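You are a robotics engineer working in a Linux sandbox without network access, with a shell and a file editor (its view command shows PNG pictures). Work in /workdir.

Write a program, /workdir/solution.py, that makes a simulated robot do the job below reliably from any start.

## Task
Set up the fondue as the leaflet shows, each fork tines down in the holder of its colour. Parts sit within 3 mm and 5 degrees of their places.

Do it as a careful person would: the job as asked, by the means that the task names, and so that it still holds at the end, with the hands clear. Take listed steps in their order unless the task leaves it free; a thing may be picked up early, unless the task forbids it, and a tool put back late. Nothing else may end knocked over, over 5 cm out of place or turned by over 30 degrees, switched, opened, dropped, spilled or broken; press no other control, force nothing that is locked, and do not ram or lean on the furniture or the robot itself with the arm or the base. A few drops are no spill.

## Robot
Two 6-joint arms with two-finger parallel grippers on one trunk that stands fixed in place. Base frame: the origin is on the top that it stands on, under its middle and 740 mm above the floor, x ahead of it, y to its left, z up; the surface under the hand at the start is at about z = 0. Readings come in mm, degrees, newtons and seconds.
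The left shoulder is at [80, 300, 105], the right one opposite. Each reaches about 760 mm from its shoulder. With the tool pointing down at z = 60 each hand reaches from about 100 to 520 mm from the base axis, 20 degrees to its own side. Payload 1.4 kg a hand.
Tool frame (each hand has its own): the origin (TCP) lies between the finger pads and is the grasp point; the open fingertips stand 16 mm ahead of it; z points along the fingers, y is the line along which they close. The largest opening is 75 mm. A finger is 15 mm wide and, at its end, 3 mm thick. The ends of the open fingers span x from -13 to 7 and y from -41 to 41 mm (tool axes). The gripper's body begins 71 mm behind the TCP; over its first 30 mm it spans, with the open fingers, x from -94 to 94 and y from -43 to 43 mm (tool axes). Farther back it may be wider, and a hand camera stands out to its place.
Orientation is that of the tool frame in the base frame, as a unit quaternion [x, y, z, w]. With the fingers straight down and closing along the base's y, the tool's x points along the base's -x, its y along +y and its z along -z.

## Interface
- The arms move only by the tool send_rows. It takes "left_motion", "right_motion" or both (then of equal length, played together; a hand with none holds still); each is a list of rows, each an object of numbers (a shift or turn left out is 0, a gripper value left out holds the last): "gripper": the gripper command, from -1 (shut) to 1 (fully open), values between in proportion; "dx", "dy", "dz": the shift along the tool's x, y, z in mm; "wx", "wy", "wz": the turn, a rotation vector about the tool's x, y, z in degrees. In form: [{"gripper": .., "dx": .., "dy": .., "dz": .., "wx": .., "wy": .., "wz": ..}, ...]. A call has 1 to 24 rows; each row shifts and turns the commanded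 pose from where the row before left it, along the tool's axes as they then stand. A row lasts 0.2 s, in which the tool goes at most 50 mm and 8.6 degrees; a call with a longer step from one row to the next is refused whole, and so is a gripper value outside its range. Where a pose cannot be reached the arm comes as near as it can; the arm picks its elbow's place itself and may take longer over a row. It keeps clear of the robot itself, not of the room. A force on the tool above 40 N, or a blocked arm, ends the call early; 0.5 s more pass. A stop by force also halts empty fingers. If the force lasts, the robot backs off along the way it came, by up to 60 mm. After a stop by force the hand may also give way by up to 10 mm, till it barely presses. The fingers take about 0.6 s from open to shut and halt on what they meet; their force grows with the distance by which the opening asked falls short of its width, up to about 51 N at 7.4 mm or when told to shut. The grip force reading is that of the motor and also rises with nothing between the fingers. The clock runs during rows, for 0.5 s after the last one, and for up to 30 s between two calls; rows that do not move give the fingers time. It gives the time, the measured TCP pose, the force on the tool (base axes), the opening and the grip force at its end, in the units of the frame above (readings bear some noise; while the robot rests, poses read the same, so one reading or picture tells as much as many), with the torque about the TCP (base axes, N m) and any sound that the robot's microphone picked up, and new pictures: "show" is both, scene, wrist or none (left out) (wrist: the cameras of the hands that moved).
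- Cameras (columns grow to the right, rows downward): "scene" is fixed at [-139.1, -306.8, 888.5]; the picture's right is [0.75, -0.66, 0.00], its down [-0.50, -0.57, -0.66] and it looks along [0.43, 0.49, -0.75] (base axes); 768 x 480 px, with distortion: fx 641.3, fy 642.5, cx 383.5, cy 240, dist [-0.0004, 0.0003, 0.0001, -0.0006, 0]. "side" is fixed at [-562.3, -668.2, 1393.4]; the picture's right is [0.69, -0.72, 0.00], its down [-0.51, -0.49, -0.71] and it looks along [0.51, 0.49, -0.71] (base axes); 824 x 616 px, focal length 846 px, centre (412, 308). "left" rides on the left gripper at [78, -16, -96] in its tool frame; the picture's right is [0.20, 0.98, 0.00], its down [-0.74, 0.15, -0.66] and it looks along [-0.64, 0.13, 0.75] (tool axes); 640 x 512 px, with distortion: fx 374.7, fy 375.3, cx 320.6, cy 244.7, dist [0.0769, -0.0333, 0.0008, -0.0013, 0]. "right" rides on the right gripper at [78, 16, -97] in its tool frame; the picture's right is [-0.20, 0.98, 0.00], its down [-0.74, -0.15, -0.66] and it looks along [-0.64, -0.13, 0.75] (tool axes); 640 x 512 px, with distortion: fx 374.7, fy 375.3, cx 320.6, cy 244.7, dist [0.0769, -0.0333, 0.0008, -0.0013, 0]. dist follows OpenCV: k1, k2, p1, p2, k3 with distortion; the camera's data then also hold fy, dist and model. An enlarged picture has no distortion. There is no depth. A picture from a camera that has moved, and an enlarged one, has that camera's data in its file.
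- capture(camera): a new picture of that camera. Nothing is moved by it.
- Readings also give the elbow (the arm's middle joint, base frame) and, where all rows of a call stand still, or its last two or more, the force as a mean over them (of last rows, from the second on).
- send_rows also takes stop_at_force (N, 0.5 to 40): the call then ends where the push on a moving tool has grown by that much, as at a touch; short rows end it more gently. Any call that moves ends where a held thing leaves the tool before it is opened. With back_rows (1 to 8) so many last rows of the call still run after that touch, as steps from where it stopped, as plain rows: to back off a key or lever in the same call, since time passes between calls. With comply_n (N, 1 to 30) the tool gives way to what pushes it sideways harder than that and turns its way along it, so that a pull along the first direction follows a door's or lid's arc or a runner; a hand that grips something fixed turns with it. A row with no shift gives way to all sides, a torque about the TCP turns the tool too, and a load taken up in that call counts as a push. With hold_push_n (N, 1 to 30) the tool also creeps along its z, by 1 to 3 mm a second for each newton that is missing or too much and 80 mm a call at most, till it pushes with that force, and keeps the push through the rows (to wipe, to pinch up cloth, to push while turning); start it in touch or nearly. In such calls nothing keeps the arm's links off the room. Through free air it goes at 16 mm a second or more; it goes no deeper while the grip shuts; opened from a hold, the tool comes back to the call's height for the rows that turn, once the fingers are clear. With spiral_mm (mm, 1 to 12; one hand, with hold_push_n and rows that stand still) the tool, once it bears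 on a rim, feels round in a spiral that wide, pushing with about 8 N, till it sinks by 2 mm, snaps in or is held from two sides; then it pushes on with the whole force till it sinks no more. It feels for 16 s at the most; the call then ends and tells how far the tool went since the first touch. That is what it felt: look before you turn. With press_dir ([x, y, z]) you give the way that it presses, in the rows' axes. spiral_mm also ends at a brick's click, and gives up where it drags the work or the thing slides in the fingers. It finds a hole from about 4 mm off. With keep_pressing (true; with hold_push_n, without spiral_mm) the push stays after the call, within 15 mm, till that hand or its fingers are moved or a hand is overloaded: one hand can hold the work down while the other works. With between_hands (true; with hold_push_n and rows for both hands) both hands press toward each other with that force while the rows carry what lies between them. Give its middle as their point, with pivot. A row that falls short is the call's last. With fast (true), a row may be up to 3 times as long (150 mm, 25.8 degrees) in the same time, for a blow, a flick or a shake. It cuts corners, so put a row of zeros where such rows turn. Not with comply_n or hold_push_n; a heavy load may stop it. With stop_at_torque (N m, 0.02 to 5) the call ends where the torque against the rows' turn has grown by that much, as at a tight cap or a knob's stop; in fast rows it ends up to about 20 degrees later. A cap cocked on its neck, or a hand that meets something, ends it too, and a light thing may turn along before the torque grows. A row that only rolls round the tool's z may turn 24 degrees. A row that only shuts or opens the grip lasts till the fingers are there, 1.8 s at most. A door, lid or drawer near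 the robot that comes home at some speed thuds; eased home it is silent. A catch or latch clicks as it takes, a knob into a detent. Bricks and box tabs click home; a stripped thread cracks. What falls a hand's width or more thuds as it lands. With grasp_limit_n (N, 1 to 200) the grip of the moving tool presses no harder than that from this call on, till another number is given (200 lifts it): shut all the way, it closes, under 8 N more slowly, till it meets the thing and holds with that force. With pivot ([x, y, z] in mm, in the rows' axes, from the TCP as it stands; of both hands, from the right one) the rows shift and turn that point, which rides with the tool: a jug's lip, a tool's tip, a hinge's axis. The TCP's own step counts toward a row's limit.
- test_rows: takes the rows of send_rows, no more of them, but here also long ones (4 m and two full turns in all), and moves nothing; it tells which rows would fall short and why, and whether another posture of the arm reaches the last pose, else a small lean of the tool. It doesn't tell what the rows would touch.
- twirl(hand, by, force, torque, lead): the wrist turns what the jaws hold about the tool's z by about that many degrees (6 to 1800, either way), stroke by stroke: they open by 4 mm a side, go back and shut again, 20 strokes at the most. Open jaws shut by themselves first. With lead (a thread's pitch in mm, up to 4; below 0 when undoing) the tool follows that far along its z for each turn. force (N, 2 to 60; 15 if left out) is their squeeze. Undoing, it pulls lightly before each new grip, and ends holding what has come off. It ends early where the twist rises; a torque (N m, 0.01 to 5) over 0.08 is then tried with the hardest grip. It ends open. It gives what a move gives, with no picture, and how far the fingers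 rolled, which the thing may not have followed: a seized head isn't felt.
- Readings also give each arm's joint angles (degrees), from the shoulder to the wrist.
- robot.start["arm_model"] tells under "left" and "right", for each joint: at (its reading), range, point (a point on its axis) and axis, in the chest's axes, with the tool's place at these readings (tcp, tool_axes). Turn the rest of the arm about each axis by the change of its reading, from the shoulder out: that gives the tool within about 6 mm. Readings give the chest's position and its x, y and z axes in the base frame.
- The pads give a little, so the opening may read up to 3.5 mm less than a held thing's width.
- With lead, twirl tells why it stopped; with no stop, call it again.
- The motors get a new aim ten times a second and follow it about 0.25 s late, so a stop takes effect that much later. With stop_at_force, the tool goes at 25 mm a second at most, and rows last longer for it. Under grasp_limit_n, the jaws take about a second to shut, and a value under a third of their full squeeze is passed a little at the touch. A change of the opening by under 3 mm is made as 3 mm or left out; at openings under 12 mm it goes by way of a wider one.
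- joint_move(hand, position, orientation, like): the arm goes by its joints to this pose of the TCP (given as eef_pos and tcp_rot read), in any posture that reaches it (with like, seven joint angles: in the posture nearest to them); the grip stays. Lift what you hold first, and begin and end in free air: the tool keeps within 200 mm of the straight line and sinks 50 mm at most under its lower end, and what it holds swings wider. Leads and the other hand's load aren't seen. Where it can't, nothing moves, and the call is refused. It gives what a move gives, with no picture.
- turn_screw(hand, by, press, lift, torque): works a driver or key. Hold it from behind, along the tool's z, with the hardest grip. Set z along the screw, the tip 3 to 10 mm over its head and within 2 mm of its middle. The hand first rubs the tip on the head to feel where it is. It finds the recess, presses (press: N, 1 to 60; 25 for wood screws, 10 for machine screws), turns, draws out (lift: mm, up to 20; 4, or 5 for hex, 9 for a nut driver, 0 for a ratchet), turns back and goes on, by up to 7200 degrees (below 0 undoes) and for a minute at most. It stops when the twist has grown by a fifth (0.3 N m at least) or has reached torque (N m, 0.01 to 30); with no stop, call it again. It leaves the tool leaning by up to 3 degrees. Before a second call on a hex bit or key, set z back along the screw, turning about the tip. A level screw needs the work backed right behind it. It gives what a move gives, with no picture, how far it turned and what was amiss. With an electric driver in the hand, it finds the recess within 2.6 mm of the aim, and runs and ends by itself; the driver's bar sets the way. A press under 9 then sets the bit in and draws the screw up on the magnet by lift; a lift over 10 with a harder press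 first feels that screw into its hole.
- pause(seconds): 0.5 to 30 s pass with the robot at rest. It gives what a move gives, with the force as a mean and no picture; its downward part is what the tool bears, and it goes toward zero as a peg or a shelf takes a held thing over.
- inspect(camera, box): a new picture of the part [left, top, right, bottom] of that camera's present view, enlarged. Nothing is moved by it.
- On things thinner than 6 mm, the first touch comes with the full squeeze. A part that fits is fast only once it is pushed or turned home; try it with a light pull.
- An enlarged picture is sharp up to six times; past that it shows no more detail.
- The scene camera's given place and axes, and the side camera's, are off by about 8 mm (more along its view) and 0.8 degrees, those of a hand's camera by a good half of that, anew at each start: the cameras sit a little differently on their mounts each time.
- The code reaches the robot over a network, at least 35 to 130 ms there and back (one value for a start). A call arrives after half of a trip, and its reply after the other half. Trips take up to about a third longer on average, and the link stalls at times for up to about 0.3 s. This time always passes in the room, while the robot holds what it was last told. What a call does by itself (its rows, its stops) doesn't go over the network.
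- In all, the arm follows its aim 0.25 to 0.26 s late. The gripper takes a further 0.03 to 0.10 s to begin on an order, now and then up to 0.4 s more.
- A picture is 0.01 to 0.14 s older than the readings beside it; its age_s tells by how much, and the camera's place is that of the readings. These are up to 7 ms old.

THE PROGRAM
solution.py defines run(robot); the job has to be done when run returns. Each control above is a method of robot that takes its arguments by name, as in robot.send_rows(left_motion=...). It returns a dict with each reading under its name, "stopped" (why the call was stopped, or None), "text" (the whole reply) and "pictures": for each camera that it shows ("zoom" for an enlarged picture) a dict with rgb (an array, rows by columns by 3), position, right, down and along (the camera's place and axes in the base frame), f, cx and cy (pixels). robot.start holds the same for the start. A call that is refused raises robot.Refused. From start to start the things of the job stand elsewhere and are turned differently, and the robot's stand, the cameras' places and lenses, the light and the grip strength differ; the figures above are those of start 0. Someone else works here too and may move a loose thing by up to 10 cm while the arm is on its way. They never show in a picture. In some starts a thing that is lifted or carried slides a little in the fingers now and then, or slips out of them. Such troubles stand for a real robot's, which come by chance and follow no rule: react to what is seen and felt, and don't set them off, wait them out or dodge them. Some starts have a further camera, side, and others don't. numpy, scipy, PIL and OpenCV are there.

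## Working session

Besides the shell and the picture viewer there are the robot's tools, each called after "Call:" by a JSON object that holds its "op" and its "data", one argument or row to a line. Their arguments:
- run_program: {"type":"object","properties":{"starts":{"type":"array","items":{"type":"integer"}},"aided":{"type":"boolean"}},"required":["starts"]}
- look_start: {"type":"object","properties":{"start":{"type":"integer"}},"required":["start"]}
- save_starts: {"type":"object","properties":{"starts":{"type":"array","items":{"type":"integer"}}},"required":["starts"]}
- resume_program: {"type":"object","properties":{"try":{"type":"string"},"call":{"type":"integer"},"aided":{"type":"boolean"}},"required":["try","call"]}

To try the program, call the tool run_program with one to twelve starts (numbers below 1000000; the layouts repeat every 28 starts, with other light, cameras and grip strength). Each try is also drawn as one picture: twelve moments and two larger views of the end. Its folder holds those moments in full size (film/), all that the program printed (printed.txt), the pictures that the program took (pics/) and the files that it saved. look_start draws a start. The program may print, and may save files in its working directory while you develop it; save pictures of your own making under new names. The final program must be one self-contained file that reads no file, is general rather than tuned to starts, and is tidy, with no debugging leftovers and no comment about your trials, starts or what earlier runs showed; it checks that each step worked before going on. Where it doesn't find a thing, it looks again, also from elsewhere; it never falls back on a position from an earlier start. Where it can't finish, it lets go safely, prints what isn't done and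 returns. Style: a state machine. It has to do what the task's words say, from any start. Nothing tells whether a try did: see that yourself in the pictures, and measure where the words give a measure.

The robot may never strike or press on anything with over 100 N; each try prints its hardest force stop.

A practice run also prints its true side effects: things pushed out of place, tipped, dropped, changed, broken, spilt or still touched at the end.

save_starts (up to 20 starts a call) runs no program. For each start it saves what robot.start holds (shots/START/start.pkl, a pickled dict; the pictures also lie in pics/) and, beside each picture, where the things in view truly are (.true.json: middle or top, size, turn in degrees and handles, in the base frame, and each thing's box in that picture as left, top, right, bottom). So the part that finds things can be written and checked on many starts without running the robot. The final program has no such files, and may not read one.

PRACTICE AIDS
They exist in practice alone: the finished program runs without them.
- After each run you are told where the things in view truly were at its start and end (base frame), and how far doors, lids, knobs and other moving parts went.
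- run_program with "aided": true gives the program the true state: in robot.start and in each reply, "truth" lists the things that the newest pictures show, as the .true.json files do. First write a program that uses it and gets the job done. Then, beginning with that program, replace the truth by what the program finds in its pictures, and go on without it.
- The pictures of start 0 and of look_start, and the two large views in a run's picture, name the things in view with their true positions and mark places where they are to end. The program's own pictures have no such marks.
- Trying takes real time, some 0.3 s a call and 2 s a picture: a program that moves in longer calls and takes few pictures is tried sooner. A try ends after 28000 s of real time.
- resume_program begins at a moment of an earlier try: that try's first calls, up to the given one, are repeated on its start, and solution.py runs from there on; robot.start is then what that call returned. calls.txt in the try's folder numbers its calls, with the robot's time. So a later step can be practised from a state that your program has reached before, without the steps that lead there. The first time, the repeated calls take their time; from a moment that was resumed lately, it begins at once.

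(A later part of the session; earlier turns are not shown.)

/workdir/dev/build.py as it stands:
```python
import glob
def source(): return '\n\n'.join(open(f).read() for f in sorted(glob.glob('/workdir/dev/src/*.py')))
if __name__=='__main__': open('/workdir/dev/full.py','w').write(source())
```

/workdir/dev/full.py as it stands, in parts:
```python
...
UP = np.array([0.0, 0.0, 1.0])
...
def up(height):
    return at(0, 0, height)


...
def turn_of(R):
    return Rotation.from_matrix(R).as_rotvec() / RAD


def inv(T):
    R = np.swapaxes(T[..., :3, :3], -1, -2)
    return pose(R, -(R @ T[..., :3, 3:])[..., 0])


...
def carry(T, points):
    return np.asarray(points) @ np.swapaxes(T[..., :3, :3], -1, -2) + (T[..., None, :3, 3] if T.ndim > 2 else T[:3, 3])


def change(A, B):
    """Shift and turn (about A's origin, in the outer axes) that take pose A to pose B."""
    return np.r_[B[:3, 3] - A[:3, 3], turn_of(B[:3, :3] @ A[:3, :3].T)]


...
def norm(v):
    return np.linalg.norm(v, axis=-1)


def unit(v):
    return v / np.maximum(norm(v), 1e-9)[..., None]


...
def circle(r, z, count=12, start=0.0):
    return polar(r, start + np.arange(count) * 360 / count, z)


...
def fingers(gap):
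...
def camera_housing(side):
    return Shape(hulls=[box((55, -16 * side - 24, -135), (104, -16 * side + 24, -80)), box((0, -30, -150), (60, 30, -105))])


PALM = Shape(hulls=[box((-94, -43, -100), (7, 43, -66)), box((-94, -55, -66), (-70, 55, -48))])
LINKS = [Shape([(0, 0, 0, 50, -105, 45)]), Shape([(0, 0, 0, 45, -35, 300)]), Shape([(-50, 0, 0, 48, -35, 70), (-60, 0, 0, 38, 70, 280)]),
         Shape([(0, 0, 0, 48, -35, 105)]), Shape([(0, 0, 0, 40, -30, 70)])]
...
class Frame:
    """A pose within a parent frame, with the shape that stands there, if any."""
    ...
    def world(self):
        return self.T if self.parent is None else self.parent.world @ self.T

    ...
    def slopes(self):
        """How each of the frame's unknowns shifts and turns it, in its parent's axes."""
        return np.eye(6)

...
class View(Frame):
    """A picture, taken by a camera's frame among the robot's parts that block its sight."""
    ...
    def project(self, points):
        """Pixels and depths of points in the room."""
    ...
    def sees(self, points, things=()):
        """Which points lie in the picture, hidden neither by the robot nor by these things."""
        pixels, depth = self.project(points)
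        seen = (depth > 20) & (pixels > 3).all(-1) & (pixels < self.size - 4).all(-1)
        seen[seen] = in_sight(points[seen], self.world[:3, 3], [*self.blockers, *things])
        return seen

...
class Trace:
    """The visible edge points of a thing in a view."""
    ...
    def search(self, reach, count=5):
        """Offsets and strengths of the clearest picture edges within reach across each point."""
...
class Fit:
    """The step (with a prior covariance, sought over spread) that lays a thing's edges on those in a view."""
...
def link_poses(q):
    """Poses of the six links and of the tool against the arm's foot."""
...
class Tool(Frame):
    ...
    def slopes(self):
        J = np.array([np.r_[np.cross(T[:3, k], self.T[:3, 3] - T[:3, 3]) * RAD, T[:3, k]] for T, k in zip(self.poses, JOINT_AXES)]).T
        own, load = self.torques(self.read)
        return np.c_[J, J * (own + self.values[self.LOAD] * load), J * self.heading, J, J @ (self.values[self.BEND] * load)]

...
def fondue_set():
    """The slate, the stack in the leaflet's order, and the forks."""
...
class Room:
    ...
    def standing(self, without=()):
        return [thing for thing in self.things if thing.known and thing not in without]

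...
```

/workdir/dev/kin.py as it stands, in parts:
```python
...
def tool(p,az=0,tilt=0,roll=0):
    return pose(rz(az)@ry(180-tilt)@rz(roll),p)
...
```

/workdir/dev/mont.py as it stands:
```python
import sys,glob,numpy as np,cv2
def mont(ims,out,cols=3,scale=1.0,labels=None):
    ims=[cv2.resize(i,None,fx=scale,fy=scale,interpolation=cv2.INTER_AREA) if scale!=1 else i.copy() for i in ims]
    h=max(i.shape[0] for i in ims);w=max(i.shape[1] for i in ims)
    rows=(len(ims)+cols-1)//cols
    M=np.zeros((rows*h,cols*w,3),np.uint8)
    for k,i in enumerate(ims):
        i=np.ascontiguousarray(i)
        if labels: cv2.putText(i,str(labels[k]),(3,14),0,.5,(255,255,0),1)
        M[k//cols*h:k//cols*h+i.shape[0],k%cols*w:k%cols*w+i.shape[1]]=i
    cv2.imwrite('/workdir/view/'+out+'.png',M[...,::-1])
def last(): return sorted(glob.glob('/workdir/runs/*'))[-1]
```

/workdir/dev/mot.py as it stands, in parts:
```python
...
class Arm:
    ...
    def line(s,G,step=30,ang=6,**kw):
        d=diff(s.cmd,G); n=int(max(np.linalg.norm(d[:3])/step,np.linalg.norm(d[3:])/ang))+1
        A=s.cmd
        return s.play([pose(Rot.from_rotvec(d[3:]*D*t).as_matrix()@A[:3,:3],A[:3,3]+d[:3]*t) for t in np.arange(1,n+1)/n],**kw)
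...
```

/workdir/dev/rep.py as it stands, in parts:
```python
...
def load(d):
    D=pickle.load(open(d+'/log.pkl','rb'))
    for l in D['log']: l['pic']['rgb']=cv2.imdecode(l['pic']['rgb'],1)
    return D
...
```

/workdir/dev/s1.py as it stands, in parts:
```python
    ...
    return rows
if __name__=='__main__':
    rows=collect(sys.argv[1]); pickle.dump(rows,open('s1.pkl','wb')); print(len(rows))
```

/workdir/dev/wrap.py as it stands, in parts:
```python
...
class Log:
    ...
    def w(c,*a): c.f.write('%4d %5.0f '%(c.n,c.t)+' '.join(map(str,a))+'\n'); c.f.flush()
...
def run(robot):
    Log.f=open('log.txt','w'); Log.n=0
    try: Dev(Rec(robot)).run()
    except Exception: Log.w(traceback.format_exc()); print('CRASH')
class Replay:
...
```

```bash
cd /workdir/dev; cat > s2.py <<'EOF'
import pickle,numpy as np
from full import *
np.set_printoptions(precision=1,suppress=True,linewidth=200)
R=pickle.load(open('/workdir/dev/s1.pkl','rb'))
for r in R:
    if r['rows']>=7 or r['n'] in(229,230,231,228,265,266): 
        A,B=link_poses(r['qc'])[6],link_poses(r['q'])[6]; d=inv(A)@B
        print(r['n'],r['arm'][0],r['rows'],r['held'][:3],'q',r['q'].round(),'e',r['q']-r['qc'],'tool',d[:3,3],turn_of(d[:3,:3]))
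EOF
python s2.py; sed -n '228,234p;265,270p;302,308p' ../runs/009_start0/calls.txt
```

```text
1 l 7  q [-0. -5. 73. 81.  0. -1.] e [ 0.2  0.1  0.2 -0.5  0.  -0.1] tool [-1.4  0.6  1.8] [-0.  -0.2 -0.2]
2 r 7  q [ 0. -5. 73. 82. -0.  1.] e [ 0.   0.3 -0.1  0.5  0.1  0. ] tool [ 1.5 -0.1  0.8] [ 0.1  0.7 -0. ]
18 l 25  q [  27.  -23.   91.   82.   26. -105.] e [-0.2 -0.  -0.  -0.3 -0.8  0.7] tool [-1.1 -0.6  0.5] [ 0.4 -0.6  1. ]
20 l 24  q [ 10. -24.  86.  77.  -1.  -1.] e [ 0.1 -0.   0.1  0.7  0.7 -0.8] tool [ 3.4 -2.3 -0.4] [ 0.6  0.8 -0.8]
21 r 17  q [ 33.   5.  66.  80. -10. 104.] e [-0.1 -0.3  0.5 -0.6  0.5 -1. ] tool [-1.9  0.7  0. ] [-0.6 -0.4 -1. ]
23 r 17  q [ -9. -25.  85.  74.  -0.   1.] e [ 0.6  0.1 -0.3  0.9  0.1  1.3] tool [ 2.4  3.  -1. ] [-0.3  0.7  0.9]
25 l 30  q [ 76.   4.  82.  84.  33. -86.] e [-0.  -0.3  0.4 -0.6 -0.7  0.5] tool [-1.8  0.3  0.6] [ 0.4 -0.7  0.8]
28 l 30  q [ 10. -24.  85.  77.  -2.  -1.] e [-0.1  0.2 -0.2  0.8  0.3 -0.7] tool [ 2.4 -1.9 -0.2] [ 0.4  0.8 -0.6]
30 r 35  q [  61.  -27.  119.   69.   39. -112.] e [-0.1  0.2 -0.2  0.7 -0.7  0.9] tool [-2.1  1.2  0.6] [-0.2 -0.9  0.6]
33 r 35  q [ -9. -25.  85.  73.  -1.  -3.] e [ 0.4  0.   0.1 -0.6  0.8 -0.6] tool [-2.  -1.1  0.9] [ 0.5 -0.5 -0.9]
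34 l 14  q [-49. -15. 101.  78.  18. -70.] e [ 0.  -0.1 -0.3  0.2 -0.9  1.3] tool [-2.1  1.4 -1.2] [-0.1 -0.9  1.3]
37 l 13  q [ -2. -18. 132.  54. -12. -32.] e [ 0.   0.2 -0.2  0.7  0.7 -0.7] tool [ 2.5 -1.1 -0.9] [ 0.3  0.9 -0.6]
50 l 7 bur q [ -1. -17. 133.  51. -15. -37.] e [ 0.3  0.3  0.1 -0.7  0.3  0.5] tool [-0.9 -0.8  1.9] [0.3 0.  0.2]
52 l 16 bur q [-11.  15. 101.  48.  -4.  -5.] e [ 0.  -0.3  0.4  0.5 -0.7 -0.9] tool [ 3.9  2.  -0.5] [-0.8  0.6 -0.9]
77 l 8  q [-11.  16.  97.  50.  -4.  -7.] e [ 0.1  0.1  0.4 -1.1  0.3  0.4] tool [-1.4 -0.6  3. ] [ 0.3 -0.5  0.3]
80 l 10  q [ 30.  -4. 126.  43.  -6. -11.] e [-0.3  0.2 -0.1  0.6  0.2  0.3] tool [ 2.9 -1.1 -0.1] [0.2 0.8 0.7]
96 l 7 fla q [ 31.  -4. 125.  42.  -7. -12.] e [-0.   0.2  0.5 -1.1  0.1 -0.1] tool [-0.7 -1.3  3.2] [ 0.2 -0.4 -0.1]
98 l 18 fla q [-10.  15.  97.  51.  -4.  -5.] e [ 0.  -0.4  0.7 -0.8 -0.1 -0.6] tool [-0.1  0.1  0.8] [-0.1 -0.5 -0.7]
120 l 8  q [12. 21. 85. 48.  4. 13.] e [-0.1 -0.4  0.1  0.9 -0.9 -1. ] tool [ 3.4 -0.2 -2.7] [-0.7  0.8 -0.9]
135 l 7 sta q [11. 22. 86. 47.  5. 13.] e [-0.1  0.5  0.4  0.5 -0.1 -0.5] tool [ 6.6 -2.2  4.3] [ 0.3  1.5 -0.5]
137 l 17 sta q [-19.   8. 100.  47.  -7. -11.] e [-0.1  0.6 -0.   1.8  1.2 -0.2] tool [ 9.7 -2.7  1.3] [0.8 2.6 0.2]
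152 l 7  q [-19.   8.  99.  44. -11. -11.] e [-0.2  0.3  0.4 -1.2  0.2 -0.5] tool [-1.1 -3.5  3.4] [ 0.4 -0.5 -0.4]
154 l 11  q [ 10. -25.  85.  78.  -3.   1.] e [-0.3 -0.3  0.6 -0.9 -0.5 -0.5] tool [-1.2 -0.4  1.6] [-0.2 -0.5 -0.3]
156 r 21  q [27. 43. 56. 50. 28. 49.] e [ 0.  -0.5  0.5 -0.  -0.5 -0.4] tool [ 0.9 -0.2 -2.4] [-0.4  0.3 -0.5]
173 r 7 pot q [27. 44. 56. 52. 29. 49.] e [ 0.2  0.2  0.9  2.3 -0.2 -0.8] tool [ 12.8 -10.3   1.8] [ 2.   2.1 -2.5]
177 r 57 pot q [ 64.  24.  94.  26. -13. -10.] e [ 0.1  0.8  0.1  3.7  2.5 -0.6] tool [21.4 -3.7  1.2] [1.7 4.8 0.4]
209 r 8  q [ 64.  24.  88.  25. -14.  -8.] e [ 0.2  0.5  0.  -0.6 -0.2 -0.3] tool [0.3 1.1 3.9] [-0.3 -0.1 -0.5]
211 r 23  q [ -9. -25.  85.  73.  -2.  -3.] e [ 0.3  0.  -0.  -0.6 -0.1 -0.2] tool [-2.5  1.2  0.5] [-0.3 -0.6 -0.4]
213 l 17  q [-15. -21. 131.  55.  35.  51.] e [-0.6  0.1 -0.2 -0.  -1.  -1.4] tool [ 0.6 -0.2  0.3] [-0.3  0.8 -0.9]
228 l 4  q [-14. -18. 140.  44.  36.  53.] e [-0.4  0.2  0.2 -0.8  0.4 -0.6] tool [-1.9 -0.4  2.3] [ 0.2 -0.4 -0. ]
229 l 7 pot q [-13. -20. 133.  53.  34.  54.] e [-0.2  0.2  0.8 -1.5 -2.2  0.5] tool [6.1 6.  2.4] [-1.5  1.6  1. ]
230 l 2 pot q [-13. -20. 133.  53.  34.  54.] e [-0.3  0.1  0.9 -1.3 -2.2  0.5] tool [6.5 5.  2.4] [-1.4  1.7  0.9]
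231 l 24 pot q [  2.   0. 103.  45.   9.   6.] e [ 0.   0.2  0.6  2.8 -1.   1.9] tool [16.3  3.4 -0.2] [-0.7  3.6  1.3]
265 l 4 pot q [  2.   0. 109.  35.  10.   4.] e [-0.4  0.2  0.1  2.5 -1.8  1.6] tool [11.9  3.2 -0.6] [-1.4  2.9  1.3]
266 l 7  q [ 1.  2. 97. 45. 10.  3.] e [-1.4  2.4 -3.6  2.8 -1.9  1. ] tool [-4.5 -2.3  2.5] [-1.   1.8  1.8]
268 l 9  q [  5. -20.  78.  81.  -7.  -0.] e [-5.3  4.9 -6.   2.6 -4.4 -1.4] tool [-15.5  -9.4   0.9] [-0.9  1.2  2.6]
270 r 21  q [23. 28. 87. 44. 34. 56.] e [ 0.1 -0.4  0.3  0.4 -0.3 -0. ] tool [ 1.2 -1.4 -2.4] [-0.1  0.4 -0.2]
286 r 7 spl q [24. 29. 85. 46. 35. 58.] e [ 0.2  0.3  0.5 -0.4  0.3  0.5] tool [ 3.7 -0.   2.3] [ 0.3 -0.1  0.1]
288 r 12 spl q [ 40.  -3. 128.  39.  35.  61.] e [ 0.2 -0.1  0.3  0.9 -0.7 -0.3] tool [ 5.2 -3.6 -0.7] [ 0.4  1.  -1.2]
302 r 21  q [ -9. -26.  85.  73.  -0.  -1.] e [ 0.7 -0.3  0.  -0.7  1.2  1.3] tool [-3.   0.2 -0.9] [ 0.7 -1.   0.8]
305 l 25  q [-59.  39.  74.  34.  -1.   0.] e [-0.   1.6 -1.6  3.6  0.5 -0.1] tool [13.2 -2.1  3.7] [0.5 3.6 0.1]
322 l 7 spl q [-59.  38.  74.  32.  -4.  -3.] e [ 0.   2.2 -1.1  2.3  1.4 -0.3] tool [15.3 -4.6  9.9] [ 1.3  3.4 -0.1]
325 l 43 spl q [-12.  -2.  98.  49.  -6.  -2.] e [-1.2  3.  -3.7  3.2 -2.  -0. ] tool [-2.7 -1.9  2.6] [-1.4  2.4  1.1]
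347 l 16  q [-44.  10. 111.  35.  27.  40.] e [ 0.2  1.5 -1.8  4.4 -0.4 -0.4] tool [ 9.3 -5.2 -0.3] [ 2.   3.1 -2.4]
364 l 7 lid q [-45.  10. 112.  31.  27.  40.] e [-0.   2.2 -1.7  3.   0.5  0.3] tool [ 6.9 -4.4  5.2] [ 2.4  2.1 -1.3]
367 l 31 lid q [-13.   1.  92.  55.  -7.  -3.] e [-1.   3.5 -4.   4.8 -0.9  1.1] tool [ 3.9 -3.1  3.3] [-0.6  4.2  2.4]
381 l 7  q [-12.  -1.  91.  51.  -6.  -4.] e [-1.4  2.7 -3.2  2.1 -2.3  0.5] tool [-4.3 -2.9  3.9] [-1.5  1.4  1.7]
383 l 8  q [  5. -20.  78.  82.  -7.  -2.] e [-5.7  4.5 -5.8  2.9 -5.  -2.9] tool [-13.4 -10.1  -0.8] [-1.2  1.2  1.5]
385 r 22  q [ 33.  27.  86.  42. -19. -59.] e [-0.  -0.6  0.7  0.3  0.3  0.7] tool [ 2.2  3.5 -2.2] [-0.2  0.5  0.8]
399 r 7 blu q [ 32.  28.  85.  42. -19. -59.] e [ 0.3  0.2  0.5 -0.6  0.   0.2] tool [-0.2  1.7  3.4] [-0.1 -0.   0. ]
402 r 39 blu q [  75.   49.   43.   78.   56. -102.] e [ 0.2 -0.6  0.6 -0.4 -1.2  0.6] tool [-2.5 -0.1 -1.8] [ 0.6 -1.1  0.8]
406 l 38  q [  30.  -23.  117.   80.   61. -116.] e [-3.  -0.3 -2.4 -2.8 -3.8 -6.2] tool [ 4.4 -2.3  6. ] [ 1.1 -3.5  0. ]
456 l 33  q [  5. -20.  78.  83.  -7.  -2.] e [-5.6  4.4 -5.8  4.3 -4.6 -3.1] tool [ -7.6 -10.3  -2.4] [-0.9  2.6  1.3]
459 r 37  q [ 36.  22.  93.  47. -24. -54.] e [ 0.1 -0.5  0.2 -0.5 -0.5 -0.5] tool [-3.5 -0.1 -1.3] [ 0.2 -0.8 -0.9]
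475 r 7 yel q [ 36.  23.  92.  47. -23. -53.] e [ 0.1  0.4  0.1 -0.3  0.   0.2] tool [1.4 0.4 3.4] [-0.2  0.2  0.3]
479 r 58 yel q [ 34.  51.  41.  73. -58. 102.] e [ 0.3 -0.7  0.9 -0.7  1.1 -0.4] tool [-0.3 -1.3  1.7] [-0.3 -1.  -1. ]
481 l 11  q [-64.  -9. 100.  78. -48. -95.] e [ 0.7  2.7 -3.3  2.8  2.4  2.5] tool [ 3.3 -0.5 -0.9] [-2.2  2.   3.8]
510 r 7 yel q [ 33.  50.  53.  62. -61. 104.] e [ 0.2 -0.2  1.  -0.4 -0.3  0.5] tool [-1.2 -2.2  2.5] [0.4 0.2 0.8]
513 r 7 yel q [ 33.  50.  56.  59. -61. 103.] e [ 0.3 -0.5  0.5  0.3 -0.3  0.6] tool [ 2.9 -2.6  0.9] [0.5 0.2 0.8]
523 l 11  q [  4. -20.  78.  82.  -9.  -3.] e [-6.1  4.8 -6.1  3.2 -6.4 -3.8] tool [-13.7  -8.1  -0.7] [-2.4  1.4  0.8]
526 r 36  q [ 30.  36.  74.  47. -21. -60.] e [ 0.2  0.   0.5  0.4 -0.3  1.1] tool [1.  6.1 2.2] [-1.   0.1  1.3]
542 r 7 gre q [ 30.  36.  72.  47. -21. -62.] e [ 0.2  0.2  0.4 -0.6  0.4  0. ] tool [1.2 0.4 3.2] [ 0.1  0.3 -0.1]
560 r 51 gre q [76. 31. 85. 34. -2. -2.] e [ 0.2  0.  -0.2  0.7 -0.3 -0.1] tool [ 1.2  2.6 -1. ] [-0.4  0.5 -0.3]
574 r 26  q [ -9. -25.  85.  73.  -1.  -3.] e [ 0.6 -0.  -0.3 -0.5  0.7 -0. ] tool [-3.6  0.4 -0.8] [ 0.3 -0.8 -0.5]
228 330.2 s send_rows
229 332.1 s send_rows
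230 333.1 s send_rows
231 338.8 s send_rows
232 339.8 s send_rows
233 341.4 s send_rows
234 342.4 s send_rows
265 370.1 s send_rows
266 372.0 s send_rows
267 373.0 s send_rows
268 375.6 s send_rows
269 377.2 s send_rows
270 382.3 s send_rows
302 422.9 s send_rows
303 424.4 s send_rows
304 429.9 s send_rows
305 430.7 s send_rows
306 431.6 s send_rows
307 433.1 s send_rows
308 434.1 s send_rows
```

```bash
cd /workdir/dev; cat > s3.py <<'EOF'
import pickle,numpy as np
from full import *
from mont import mont
np.set_printoptions(precision=1,suppress=True,linewidth=200)
R=pickle.load(open('/workdir/dev/s1.pkl','rb'))
for r in R:
    if 203<=r['n']<=210 or 257<=r['n']<=267:
        A,B=link_poses(r['qc'])[6],link_poses(r['q'])[6]; d=change(A,B)
        print(r['n'],r['arm'][0],r['rows'],r['held'][:3],'cmd',A[:3,3],'read',B[:3,3],'d',d,'F',np.array(r['F']),r['gap'])
ims=[]
for j in range(6):
    im=np.full((360,400,3),255,np.uint8); S=(90,90,90,60,60,60)[j]
    P=lambda x,y:(int(200+x*S),int(180-y*S))
    for k in(-2,-1,0,1,2): cv2.line(im,P(k,-9),P(k,9),(200,200,200)); cv2.line(im,P(-9,k),P(9,k),(200,200,200))
    cv2.line(im,P(-9,-9),P(9,9),(200,200,200))
    for a,b in zip(R,R[1:]):
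        if a['arm']==b['arm'] and b['rows']<=4 and b['w']<1.6 and a['w']<1.6 and (b['arm']=='right' or b['n']<265):
            still=np.abs(a['qc']-b['qc']).max()<1e-6
            cv2.circle(im,P(b['qc'][j]-a['q'][j],b['q'][j]-a['q'][j]),2,(255,0,0) if still else (0,0,255) if b['arm']=='left' else (0,150,0),-1)
    ims.append(im)
mont(ims,'a',3)
EOF
python s3.py
```

```text
203 r 2 pot cmd [189.2 466.5 -33.9] read [182.6 456.3 -44.3] d [ -6.6 -10.2 -10.4  -2.9   1.4   1. ] F [-2.8 -4.  -4.8] 4.5
204 r 2 pot cmd [190.6 465.9 -37.4] read [183.6 456.5 -45.1] d [-7.  -9.4 -7.7 -2.8  1.3  1.2] F [2.1 2.4 1.1] 4.5
205 r 1 pot cmd [190.5 465.9 -37.5] read [183.4 456.4 -45.3] d [-7.1 -9.5 -7.8 -2.7  1.3  1.3] F [2.1 3.5 4.4] 4.5
206 r 1 pot cmd [189.9 466.2 -37.2] read [182.5 456.7 -45.1] d [-7.4 -9.5 -7.9 -2.7  1.4  1.4] F [0.4 0.2 0.2] 4.5
207 r 2 pot cmd [189.9 466.2 -37.2] read [182.5 456.7 -45.1] d [-7.4 -9.5 -7.9 -2.7  1.4  1.4] F [0.4 0.  0.5] 4.5
208 r 4 pot cmd [189.9 466.2 -37.2] read [186.2 463.8 -41.1] d [-3.7 -2.4 -3.9 -0.7  0.6  0.6] F [ 3.8  6.1 -0.2] 17.5
209 r 8  cmd [192.7 470.3   8.2] read [191.9 473.1   5.4] d [-0.8  2.8 -2.8  0.1 -0.2  0.5] F [ 0.2  0.7 -4. ] 17.5
210 r 2  cmd [192.7 470.3   8.2] read [191.3 472.5   5. ] d [-1.4  2.2 -3.2 -0.1 -0.1  0.6] F [ 0.5  0.4 -3.7] 17.5
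257 l 2 pot cmd [382.7 -20.   35.2] read [371.1 -15.1  23.8] d [-11.6   4.9 -11.4   2.6   3.2  -0.5] F [ 6.4  2.1 -3.3] 4.1
258 l 3 pot cmd [382.8 -20.7  29.1] read [371.5 -14.9  19.3] d [-11.3   5.8  -9.8   2.5   3.   -0.4] F [ 6.6  1.6 -2.4] 4.1
259 l 1 pot cmd [382.8 -19.7  29.1] read [371.7 -14.6  19.2] d [-11.1   5.1  -9.9   2.5   3.   -0.5] F [ 0.8  0.8 -5.2] 4.1
260 l 1 pot cmd [382.9 -18.7  29.1] read [371.7 -14.7  19.2] d [-11.2   4.   -9.9   2.4   3.   -0.7] F [ 1.7  1.4 -5.1] 4.1
261 l 2 pot cmd [382.9 -18.2  25.1] read [373.8 -14.1  17.8] d [-9.1  4.1 -7.3  2.4  2.5 -0.7] F [1.5 0.6 0.7] 4.1
262 l 1 pot cmd [382.9 -16.6  24.9] read [373.9 -13.1  18. ] d [-9.   3.5 -6.9  2.2  2.5 -0.6] F [-0.2 -0.4 -2. ] 4.1
263 l 1 pot cmd [382.9 -16.3  25. ] read [373.8 -12.9  18. ] d [-9.1  3.4 -7.   2.1  2.5 -0.5] F [ 3.2 -0.1 -0.5] 4.1
264 l 2 pot cmd [382.9 -16.3  25. ] read [373.9 -12.9  18. ] d [-9.   3.4 -7.   2.1  2.4 -0.4] F [ 1.6 -0.8 -0.9] 4.1
265 l 4 pot cmd [382.9 -16.3  25. ] read [373.5 -13.   17.6] d [-9.4  3.3 -7.4  2.3  2.6 -0.6] F [-1.8 -1.  -2.8] 17.1
266 l 7  cmd [380.6 -15.9  66. ] read [385.4 -18.6  67.2] d [ 4.8 -2.7  1.2  2.1  1.5 -1. ] F [-5.9 -0.7 -3.5] 17.1
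267 l 2  cmd [380.6 -15.9  66. ] read [384.6 -18.6  66.4] d [ 4.  -2.7  0.4  2.1  1.8 -1.1] F [-4.7 -0.5 -3.6] 17.1
```

View /workdir/view/a.png

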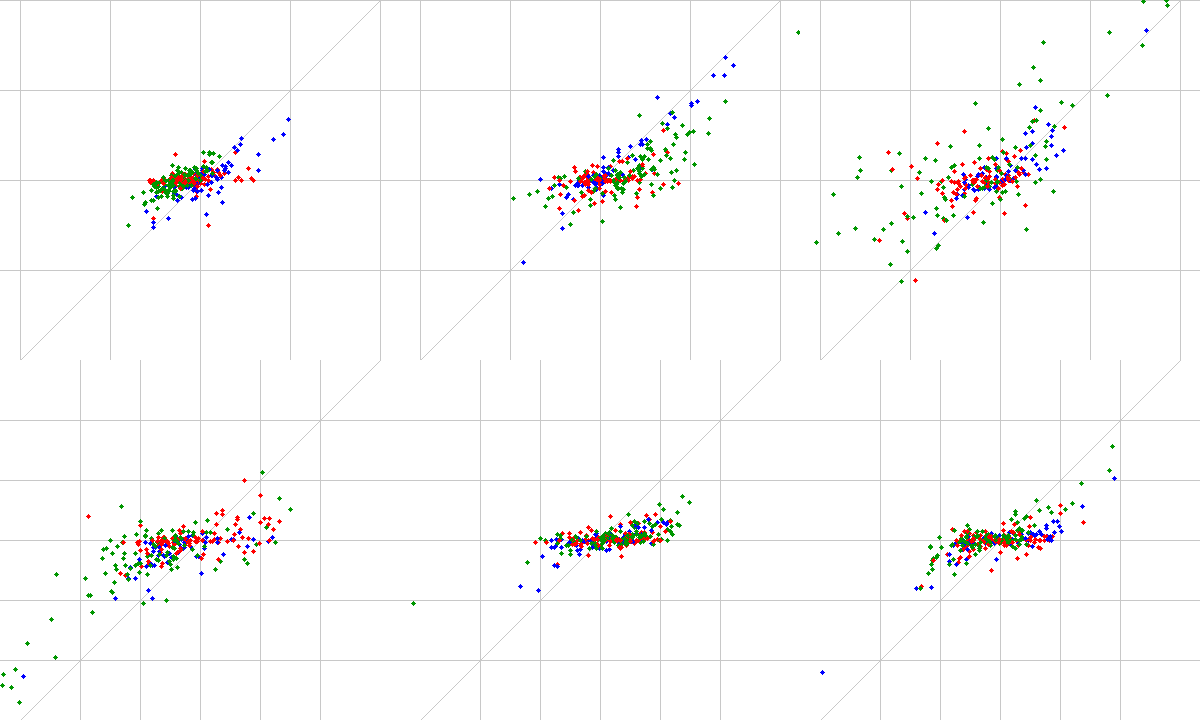

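```bash
cd /workdir/dev; cat > ov.py <<'EOF'
import sys,cv2,glob
from mont import mont
d=sys.argv[1]; d=d if '/' in d else sorted(glob.glob('/workdir/runs/*_start'+d))[-1]
ns=sys.argv[2:]; ims=[cv2.imread('%s/ov/%04d.jpg'%(d,int(n)))[...,::-1] for n in ns]
mont(ims,'a',2 if len(ns)<=4 else 3,1 if len(ns)<=4 else .8,ns)
EOF
python ov.py 0 58 167 237 331
```

```text
(no output)
```

View /workdir/view/a.png

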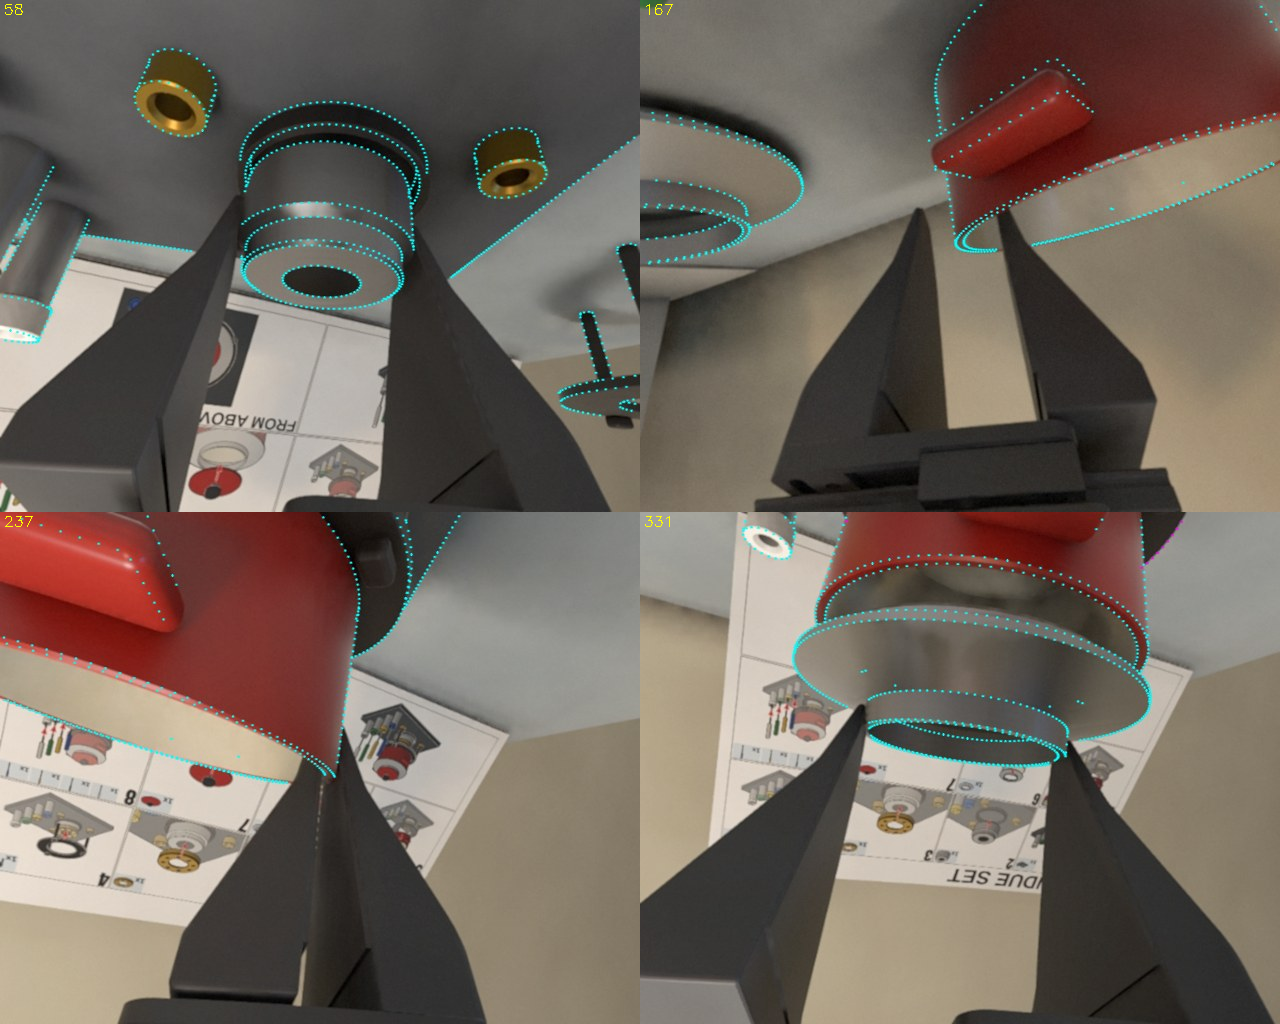

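```bash
cd /workdir/dev; cat > r1.py <<'EOF'
"""collect (picture, poses) of all looks of a run, by replay with the code that it used"""
from wrap import *
def collect(d):
    M2=types.ModuleType('old'); exec(compile(open(d+'/full_used.py').read(),'old','exec'),M2.__dict__)
    R=Replay(d); out=[]
    class J(M2.Job):
        def view(s,arm,bl):
            v=super().view(arm,bl); s.v=v; return v
        def look(s,arm):
            seen=super().look(arm); v=s.v
            out.append(dict(n=R.n,arm=arm.name,png=cv2.imencode('.png',v.rgb)[1],f=v.f,c=v.centre,dist=v.dist,cam=v.world,
                arms=[(a.name,a.foot.world,a.tool.q.copy(),a.gap,a.held.name if a.held else None) for a in s.arms],
                things={t.name:(t.world,t in seen,s.belief.doubt(t,v)) for t in s.standing()}))
            return seen
    try: J(R).run()
    except R.End: pass
    return out
if __name__=='__main__':
    d=sys.argv[1]; pickle.dump(collect(d),open(d+'/looks.pkl','wb'))
EOF
python r1.py ../runs/009_start0 >/dev/null
cat > r2.py <<'EOF'
"""per-feature corrections of a shape from many looks"""
from wrap import *
import copy
from mont import mont
slate,stack,forks=fondue_set(); SH={t.name:t.shape for t in(slate,*stack,*forks)}
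def mkview(l):
    bl=[]
    for name,foot,q,gap,held in l['arms']:
        P=link_poses(q); bl+=[Frame(foot@P[6],None,fingers(round(gap,1)),1.),*[Frame(foot@P[6],None,s,2.) for s in(PALM,camera_housing(1 if name=='left' else -1))],*[Frame(foot@T,None,s) for T,s in zip(P,LINKS)]]
    return View(dict(rgb=cv2.imdecode(l['png'],1),f=l['f'][0],fy=l['f'][1],cx=l['c'][0],cy=l['c'][1],dist=l['dist']),Frame(l['cam']),bl)
def features(sh):
    F=[]
    for kind in('rings','walls','lines'):
        for x in getattr(sh,kind):
            s=copy.copy(sh); s.rings,s.walls,s.lines=[],[],[]; setattr(s,kind,[x])
            key=(kind,*np.round(x[2:],2).tolist()) if kind!='lines' else (kind,*np.round(x,1).ravel().tolist())
            F.append((key,kind,x,s))
    return F
def refine(name,looks,dz=0):
    sh=SH[name if name!='fork' else 'blue fork']; F=features(sh); keys=list(dict.fromkeys(f[0] for f in F)); N=2*len(keys)
    A=np.zeros((N,N)); b=np.zeros(N); cnt=np.zeros((len(keys),3)); last={}; used=0
    for l in looks:
      for nm,(T,seen,doubt) in l['things'].items():
        if not(nm==name or name=='fork' and 'fork' in nm) or not seen: continue
        rel=inv(l['cam'])@T
        if norm(carry(rel,sh.middle))>420 or (nm,l['arm']) in last and norm(change(last[nm,l['arm']],rel))<6: continue
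        last[nm,l['arm']]=rel; v=mkview(l); used+=1
        others=[Frame(o[0],shape=SH[k]) for k,o in l['things'].items() if k!=nm]
        prior=doubt+np.diag([1,1,1,.5,.5,.5])**2; fit=Fit(v,Frame(T@up(dz),shape=sh),others,prior); P=fit.placed; T=P.world
        rows=[];rs=[];ws=[]
        for key,kind,x,s in F:
            try: tr=Trace(v,Frame(T,shape=s),[P,*others],4)
            except ValueError: continue
            if len(tr.points)<3: continue
            off,st,_=tr.search(6); m=st*np.exp(-.5*(off/1.6)**2); k=m.argmax(1); i=np.arange(len(k)); o=off[i,k]; w=m[i,k]/(m.sum(1)+.08)
            loc=carry(inv(T),tr.points); pull=tr.slopes[:,:3]@T[:3,:3]
            if kind=='lines':
                t=unit(x[1]-x[0]); u=unit(np.cross(t,UP)) if abs(t[2])<.9 else np.array([1.,0,0]); u=u*np.sign(u@x.mean(0)+1e-9); d=np.c_[pull@u,pull[:,2]]
            else:
                rad=(pull*unit((loc-(x[0],x[1],0))*(1,1,0))).sum(1)
                if kind=='rings': d=np.c_[rad,pull[:,2]]
                else: s_=(loc[:,2]-x[3])/(x[5]-x[3]); d=np.c_[rad*(1-s_),rad*s_]
            J=np.zeros((len(o),N+6)); j=keys.index(key); J[:,2*j:2*j+2]=d; J[:,N:]=tr.slopes
            rows.append(J); rs.append(o); ws.append(w); cnt[j]+=(len(o),((st*np.exp(-.5*(off/.8)**2)).sum(1)>.08).sum(),(st[i,k]*(np.abs(o)<3)).sum())
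        if not rows: continue
        J=np.vstack(rows); r=np.concatenate(rs); w=np.concatenate(ws)*.2
        H=J.T@(J*w[:,None]); g=J.T@(w*r); H[N:,N:]+=np.linalg.inv(prior); g[N:]-=np.linalg.inv(prior)@fit.step; K=H[:N,N:]@np.linalg.inv(H[N:,N:])
        A+=H[:N,:N]-K@H[N:,:N]; b+=g[:N]-K@g[N:]
    C=np.linalg.inv(A+np.eye(N)/.7**2); x=(C@b).reshape(-1,2); sd=np.sqrt(np.diag(C)).reshape(-1,2)
    print(name,used,'views')
    for k,c,xx,s in zip(keys,cnt,x,sd):
        if c[0]: print('  ',k[0][0],*k[1:],'| n %d share %.2f str %.2f | %+.2f %+.2f'%(c[0],c[1]/c[0],c[2]/c[0],*xx))
if __name__=='__main__':
    import glob
    looks=[l for f in glob.glob('../runs/*/looks.pkl') for l in pickle.load(open(f,'rb'))]
    for n in sys.argv[1:]: refine(n,looks)
EOF
python r2.py slate burner "flame ring" stand pot "splash guard" lid fork
```

```text
slate 55 views
   r 30.1 17.8 | n 1136 share 0.43 str 0.42 | -0.08 +0.28
   r 29.3 12.0 | n 236 share 0.59 str 0.51 | -0.32 +0.95
   r 32.8 12.0 | n 1056 share 0.89 str 0.67 | +0.02 +0.97
   r 8.7 12.0 | n 639 share 0.73 str 0.55 | +0.08 +1.03
   r 8.7 24.0 | n 1163 share 0.85 str 0.70 | +0.03 +0.31
   r 10.4 55.7 | n 1067 share 0.82 str 0.68 | -0.10 -0.45
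   r 10.4 67.0 | n 2027 share 0.92 str 0.78 | +0.03 -0.43
   w 8.6 12.0 8.6 24.0 | n 486 share 0.72 str 0.57 | +0.16 -0.03
   w 9.0 12.0 9.0 55.0 | n 2457 share 0.75 str 0.52 | -0.15 +0.02
   w 10.4 56.0 10.4 67.0 | n 594 share 0.94 str 0.77 | -0.08 +0.04
   l -104.8 -79.8 11.6 104.8 -79.8 11.6 | n 1074 share 0.95 str 0.75 | +0.12 +0.04
   l 104.8 -79.8 11.6 104.8 79.8 11.6 | n 700 share 0.94 str 0.77 | +0.06 +0.09
   l 104.8 79.8 11.6 -104.8 79.8 11.6 | n 1441 share 0.98 str 0.83 | -0.08 +0.19
   l -104.8 79.8 11.6 -104.8 -79.8 11.6 | n 1260 share 0.98 str 0.83 | +0.10 +0.00
   l -104.8 -79.8 0.3 104.8 -79.8 0.3 | n 755 share 0.93 str 0.85 | -0.12 -0.89
   l 104.8 -79.8 0.3 104.8 79.8 0.3 | n 457 share 0.99 str 0.87 | +0.14 -0.42
   l 104.8 79.8 0.3 -104.8 79.8 0.3 | n 6 share 0.67 str 0.57 | +0.09 +0.02
   l -104.8 79.8 0.3 -104.8 -79.8 0.3 | n 70 share 0.97 str 0.71 | +0.39 -0.41
burner 17 views
   r 27.6 0.5 | n 356 share 0.52 str 0.34 | +0.09 +0.55
   r 28 22 | n 840 share 0.90 str 0.69 | +0.05 +0.05
   r 24.5 24.0 | n 344 share 0.95 str 0.69 | +0.01 +0.17
   r 24.5 31.0 | n 552 share 0.86 str 0.65 | +0.05 +0.14
   r 23.5 32.0 | n 608 share 0.91 str 0.68 | +0.06 +0.18
   r 12.0 32.1 | n 468 share 0.90 str 0.78 | -0.09 +0.26
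   w 28 2 28 22 | n 339 share 0.92 str 0.68 | +0.04 -0.07
flame ring 20 views
   r 28 0 | n 602 share 0.90 str 0.67 | -0.04 -0.18
   r 27.7 11.0 | n 1028 share 0.86 str 0.74 | +0.23 -0.17
   r 13.8 11.0 | n 498 share 0.76 str 0.68 | -0.35 -0.19
   r 2.7 11.1 | n 872 share 0.87 str 0.71 | -0.21 -0.00
   w 28 0 28 9 | n 96 share 0.90 str 0.67 | -0.24 -0.02
stand 45 views
   r 36 60 | n 486 share 0.98 str 0.87 | +0.07 -0.16
   r 36 64 | n 1190 share 0.91 str 0.73 | -0.07 +0.07
   r 62 60 | n 1456 share 0.88 str 0.73 | -0.46 -0.25
   r 62 64 | n 2561 share 0.90 str 0.72 | -0.25 -0.00
   r 3.6 0.2 | n 146 share 0.81 str 0.75 | -0.20 +0.61
   w 3.85 0.0 3.85 60.0 | n 1637 share 0.95 str 0.84 | -0.14 -0.19
pot 21 views
   r 53 56 | n 1586 share 0.93 str 0.74 | +0.22 -0.02
   r 50.3 56.0 | n 1483 share 0.97 str 0.82 | +0.13 +0.03
   r 47.0 2.9 | n 324 share 0.86 str 0.58 | +0.32 -0.46
   w 47 2 53 56 | n 485 share 0.88 str 0.70 | +0.39 -0.03
   l -15.5 69.0 41.0 15.5 69.0 41.0 | n 31 share 0.00 str 0.01 | -0.01 +0.36
   l 15.5 69.0 41.0 15.5 54.0 41.0 | n 9 share 0.00 str 0.08 | +0.11 -0.04
   l -15.5 54.0 47.0 -15.5 69.0 47.0 | n 24 share 0.96 str 0.68 | -0.15 -0.04
   l -15.5 69.0 47.0 15.5 69.0 47.0 | n 65 share 0.55 str 0.44 | -0.29 -0.18
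   l 15.5 69.0 47.0 15.5 54.0 47.0 | n 19 share 0.26 str 0.11 | +0.16 -0.12
   l 15.5 -54.0 41.0 15.5 -69.0 41.0 | n 19 share 0.00 str 0.26 | -0.79 +0.44
   l 15.5 -69.0 41.0 -15.5 -69.0 41.0 | n 50 share 0.74 str 0.80 | -0.26 +0.61
   l -15.5 -69.0 41.0 -15.5 -54.0 41.0 | n 15 share 0.27 str 0.23 | -0.01 -0.04
   l 15.5 -54.0 47.0 15.5 -69.0 47.0 | n 29 share 0.69 str 0.61 | -0.01 -0.88
   l 15.5 -69.0 47.0 -15.5 -69.0 47.0 | n 68 share 0.65 str 0.52 | +0.65 +0.13
   l -15.5 -69.0 47.0 -15.5 -54.0 47.0 | n 46 share 0.70 str 0.62 | +0.07 -0.24
splash guard 24 views
   r 56.0 6.9 | n 1326 share 0.91 str 0.75 | -0.09 -0.24
   r 56.0 8.9 | n 2634 share 0.90 str 0.69 | +0.13 +0.03
   r 34.0 16.1 | n 1002 share 0.93 str 0.62 | -0.05 -0.13
   r 34 24 | n 1385 share 0.81 str 0.63 | -0.17 -0.12
   r 31.8 24.0 | n 1248 share 0.92 str 0.76 | +0.17 +0.17
   r 31.8 13.9 | n 534 share 0.90 str 0.69 | -0.13 +0.10
   w 34.0 16.1 34.0 24.0 | n 108 share 0.83 str 0.54 | +0.02 -0.03
lid 17 views
   r 36.0 5.6 | n 635 share 0.86 str 0.66 | -0.36 -0.10
   r 36.0 8.7 | n 1275 share 0.96 str 0.79 | -0.08 -0.03
   r 10.85 19.8 | n 231 share 0.94 str 0.74 | -0.16 -0.05
   r 10.85 28.0 | n 381 share 0.59 str 0.60 | -0.29 +0.38
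   w 10.85 19.8 10.85 28.0 | n 86 share 1.00 str 0.87 | -0.14 -0.13
   w 4.8 13.0 4.8 19.8 | n 10 share 0.80 str 0.68 | +0.02 +0.03
fork 86 views
   r 6 98 | n 789 share 0.66 str 0.57 | -0.06 +0.44
   r 5.0 156.3 | n 640 share 0.57 str 0.50 | +0.08 -0.02
   w 6 98 6 155 | n 3518 share 0.95 str 0.79 | -0.03 +0.04
   w 1.75 23.0 1.75 94.0 | n 3516 share 0.87 str 0.74 | -0.16 +0.10
   w 3 94 6 98 | n 138 share 0.78 str 0.65 | -0.08 -0.37
```

```bash
cd /workdir/dev; cat > r3.py <<'EOF'
from r2 import *
looks=pickle.load(open('../runs/009_start0/looks.pkl','rb')); ims=[]; last=None; lab=[]
for l in looks:
    if 'pot' not in l['things'] or not l['things']['pot'][1]: continue
    T=l['things']['pot'][0]; rel=inv(l['cam'])@T
    if last is not None and norm(change(last,rel))<15: continue
    last=rel; v=mkview(l); P=Frame(T,shape=POT)
    for s in(1,-1):
        c=carry(T,[(0,62*s,48)])
        if v.sees(c,[P])[0] and norm(c[0]-v.world[:3,3])<300:
            px,d=v.project(c); k=d[0]/375*320/60; A=np.array([[k,0,160-k*px[0,0]],[0,k,130-k*px[0,1]]])
            im=cv2.warpAffine((255*(v.rgb/255.)**.7).astype('uint8'),A,(320,260),flags=cv2.INTER_CUBIC)
            for p in Trace(v,P,[P],5).pixels: cv2.circle(im,tuple((A@np.r_[p,1]).astype(int).tolist()),1,(0,255,255),-1)
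            ims.append(im); lab.append(l['n'])
mont(ims[:12],'a',4,1,lab)
EOF
python r3.py
```

```text
(no output)
```

View /workdir/view/a.png

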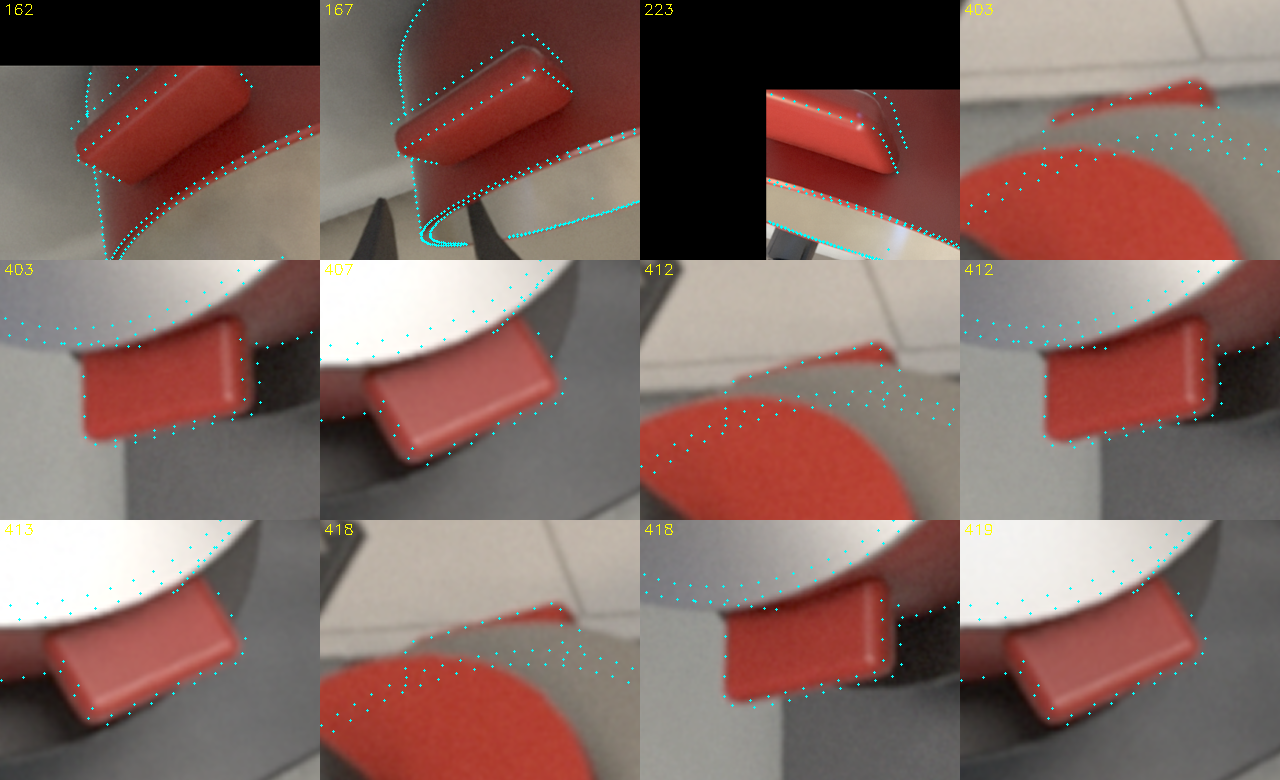

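```bash
cd /workdir/dev; python ov.py 0 424 425 499 500
```

```text
(no output)
```

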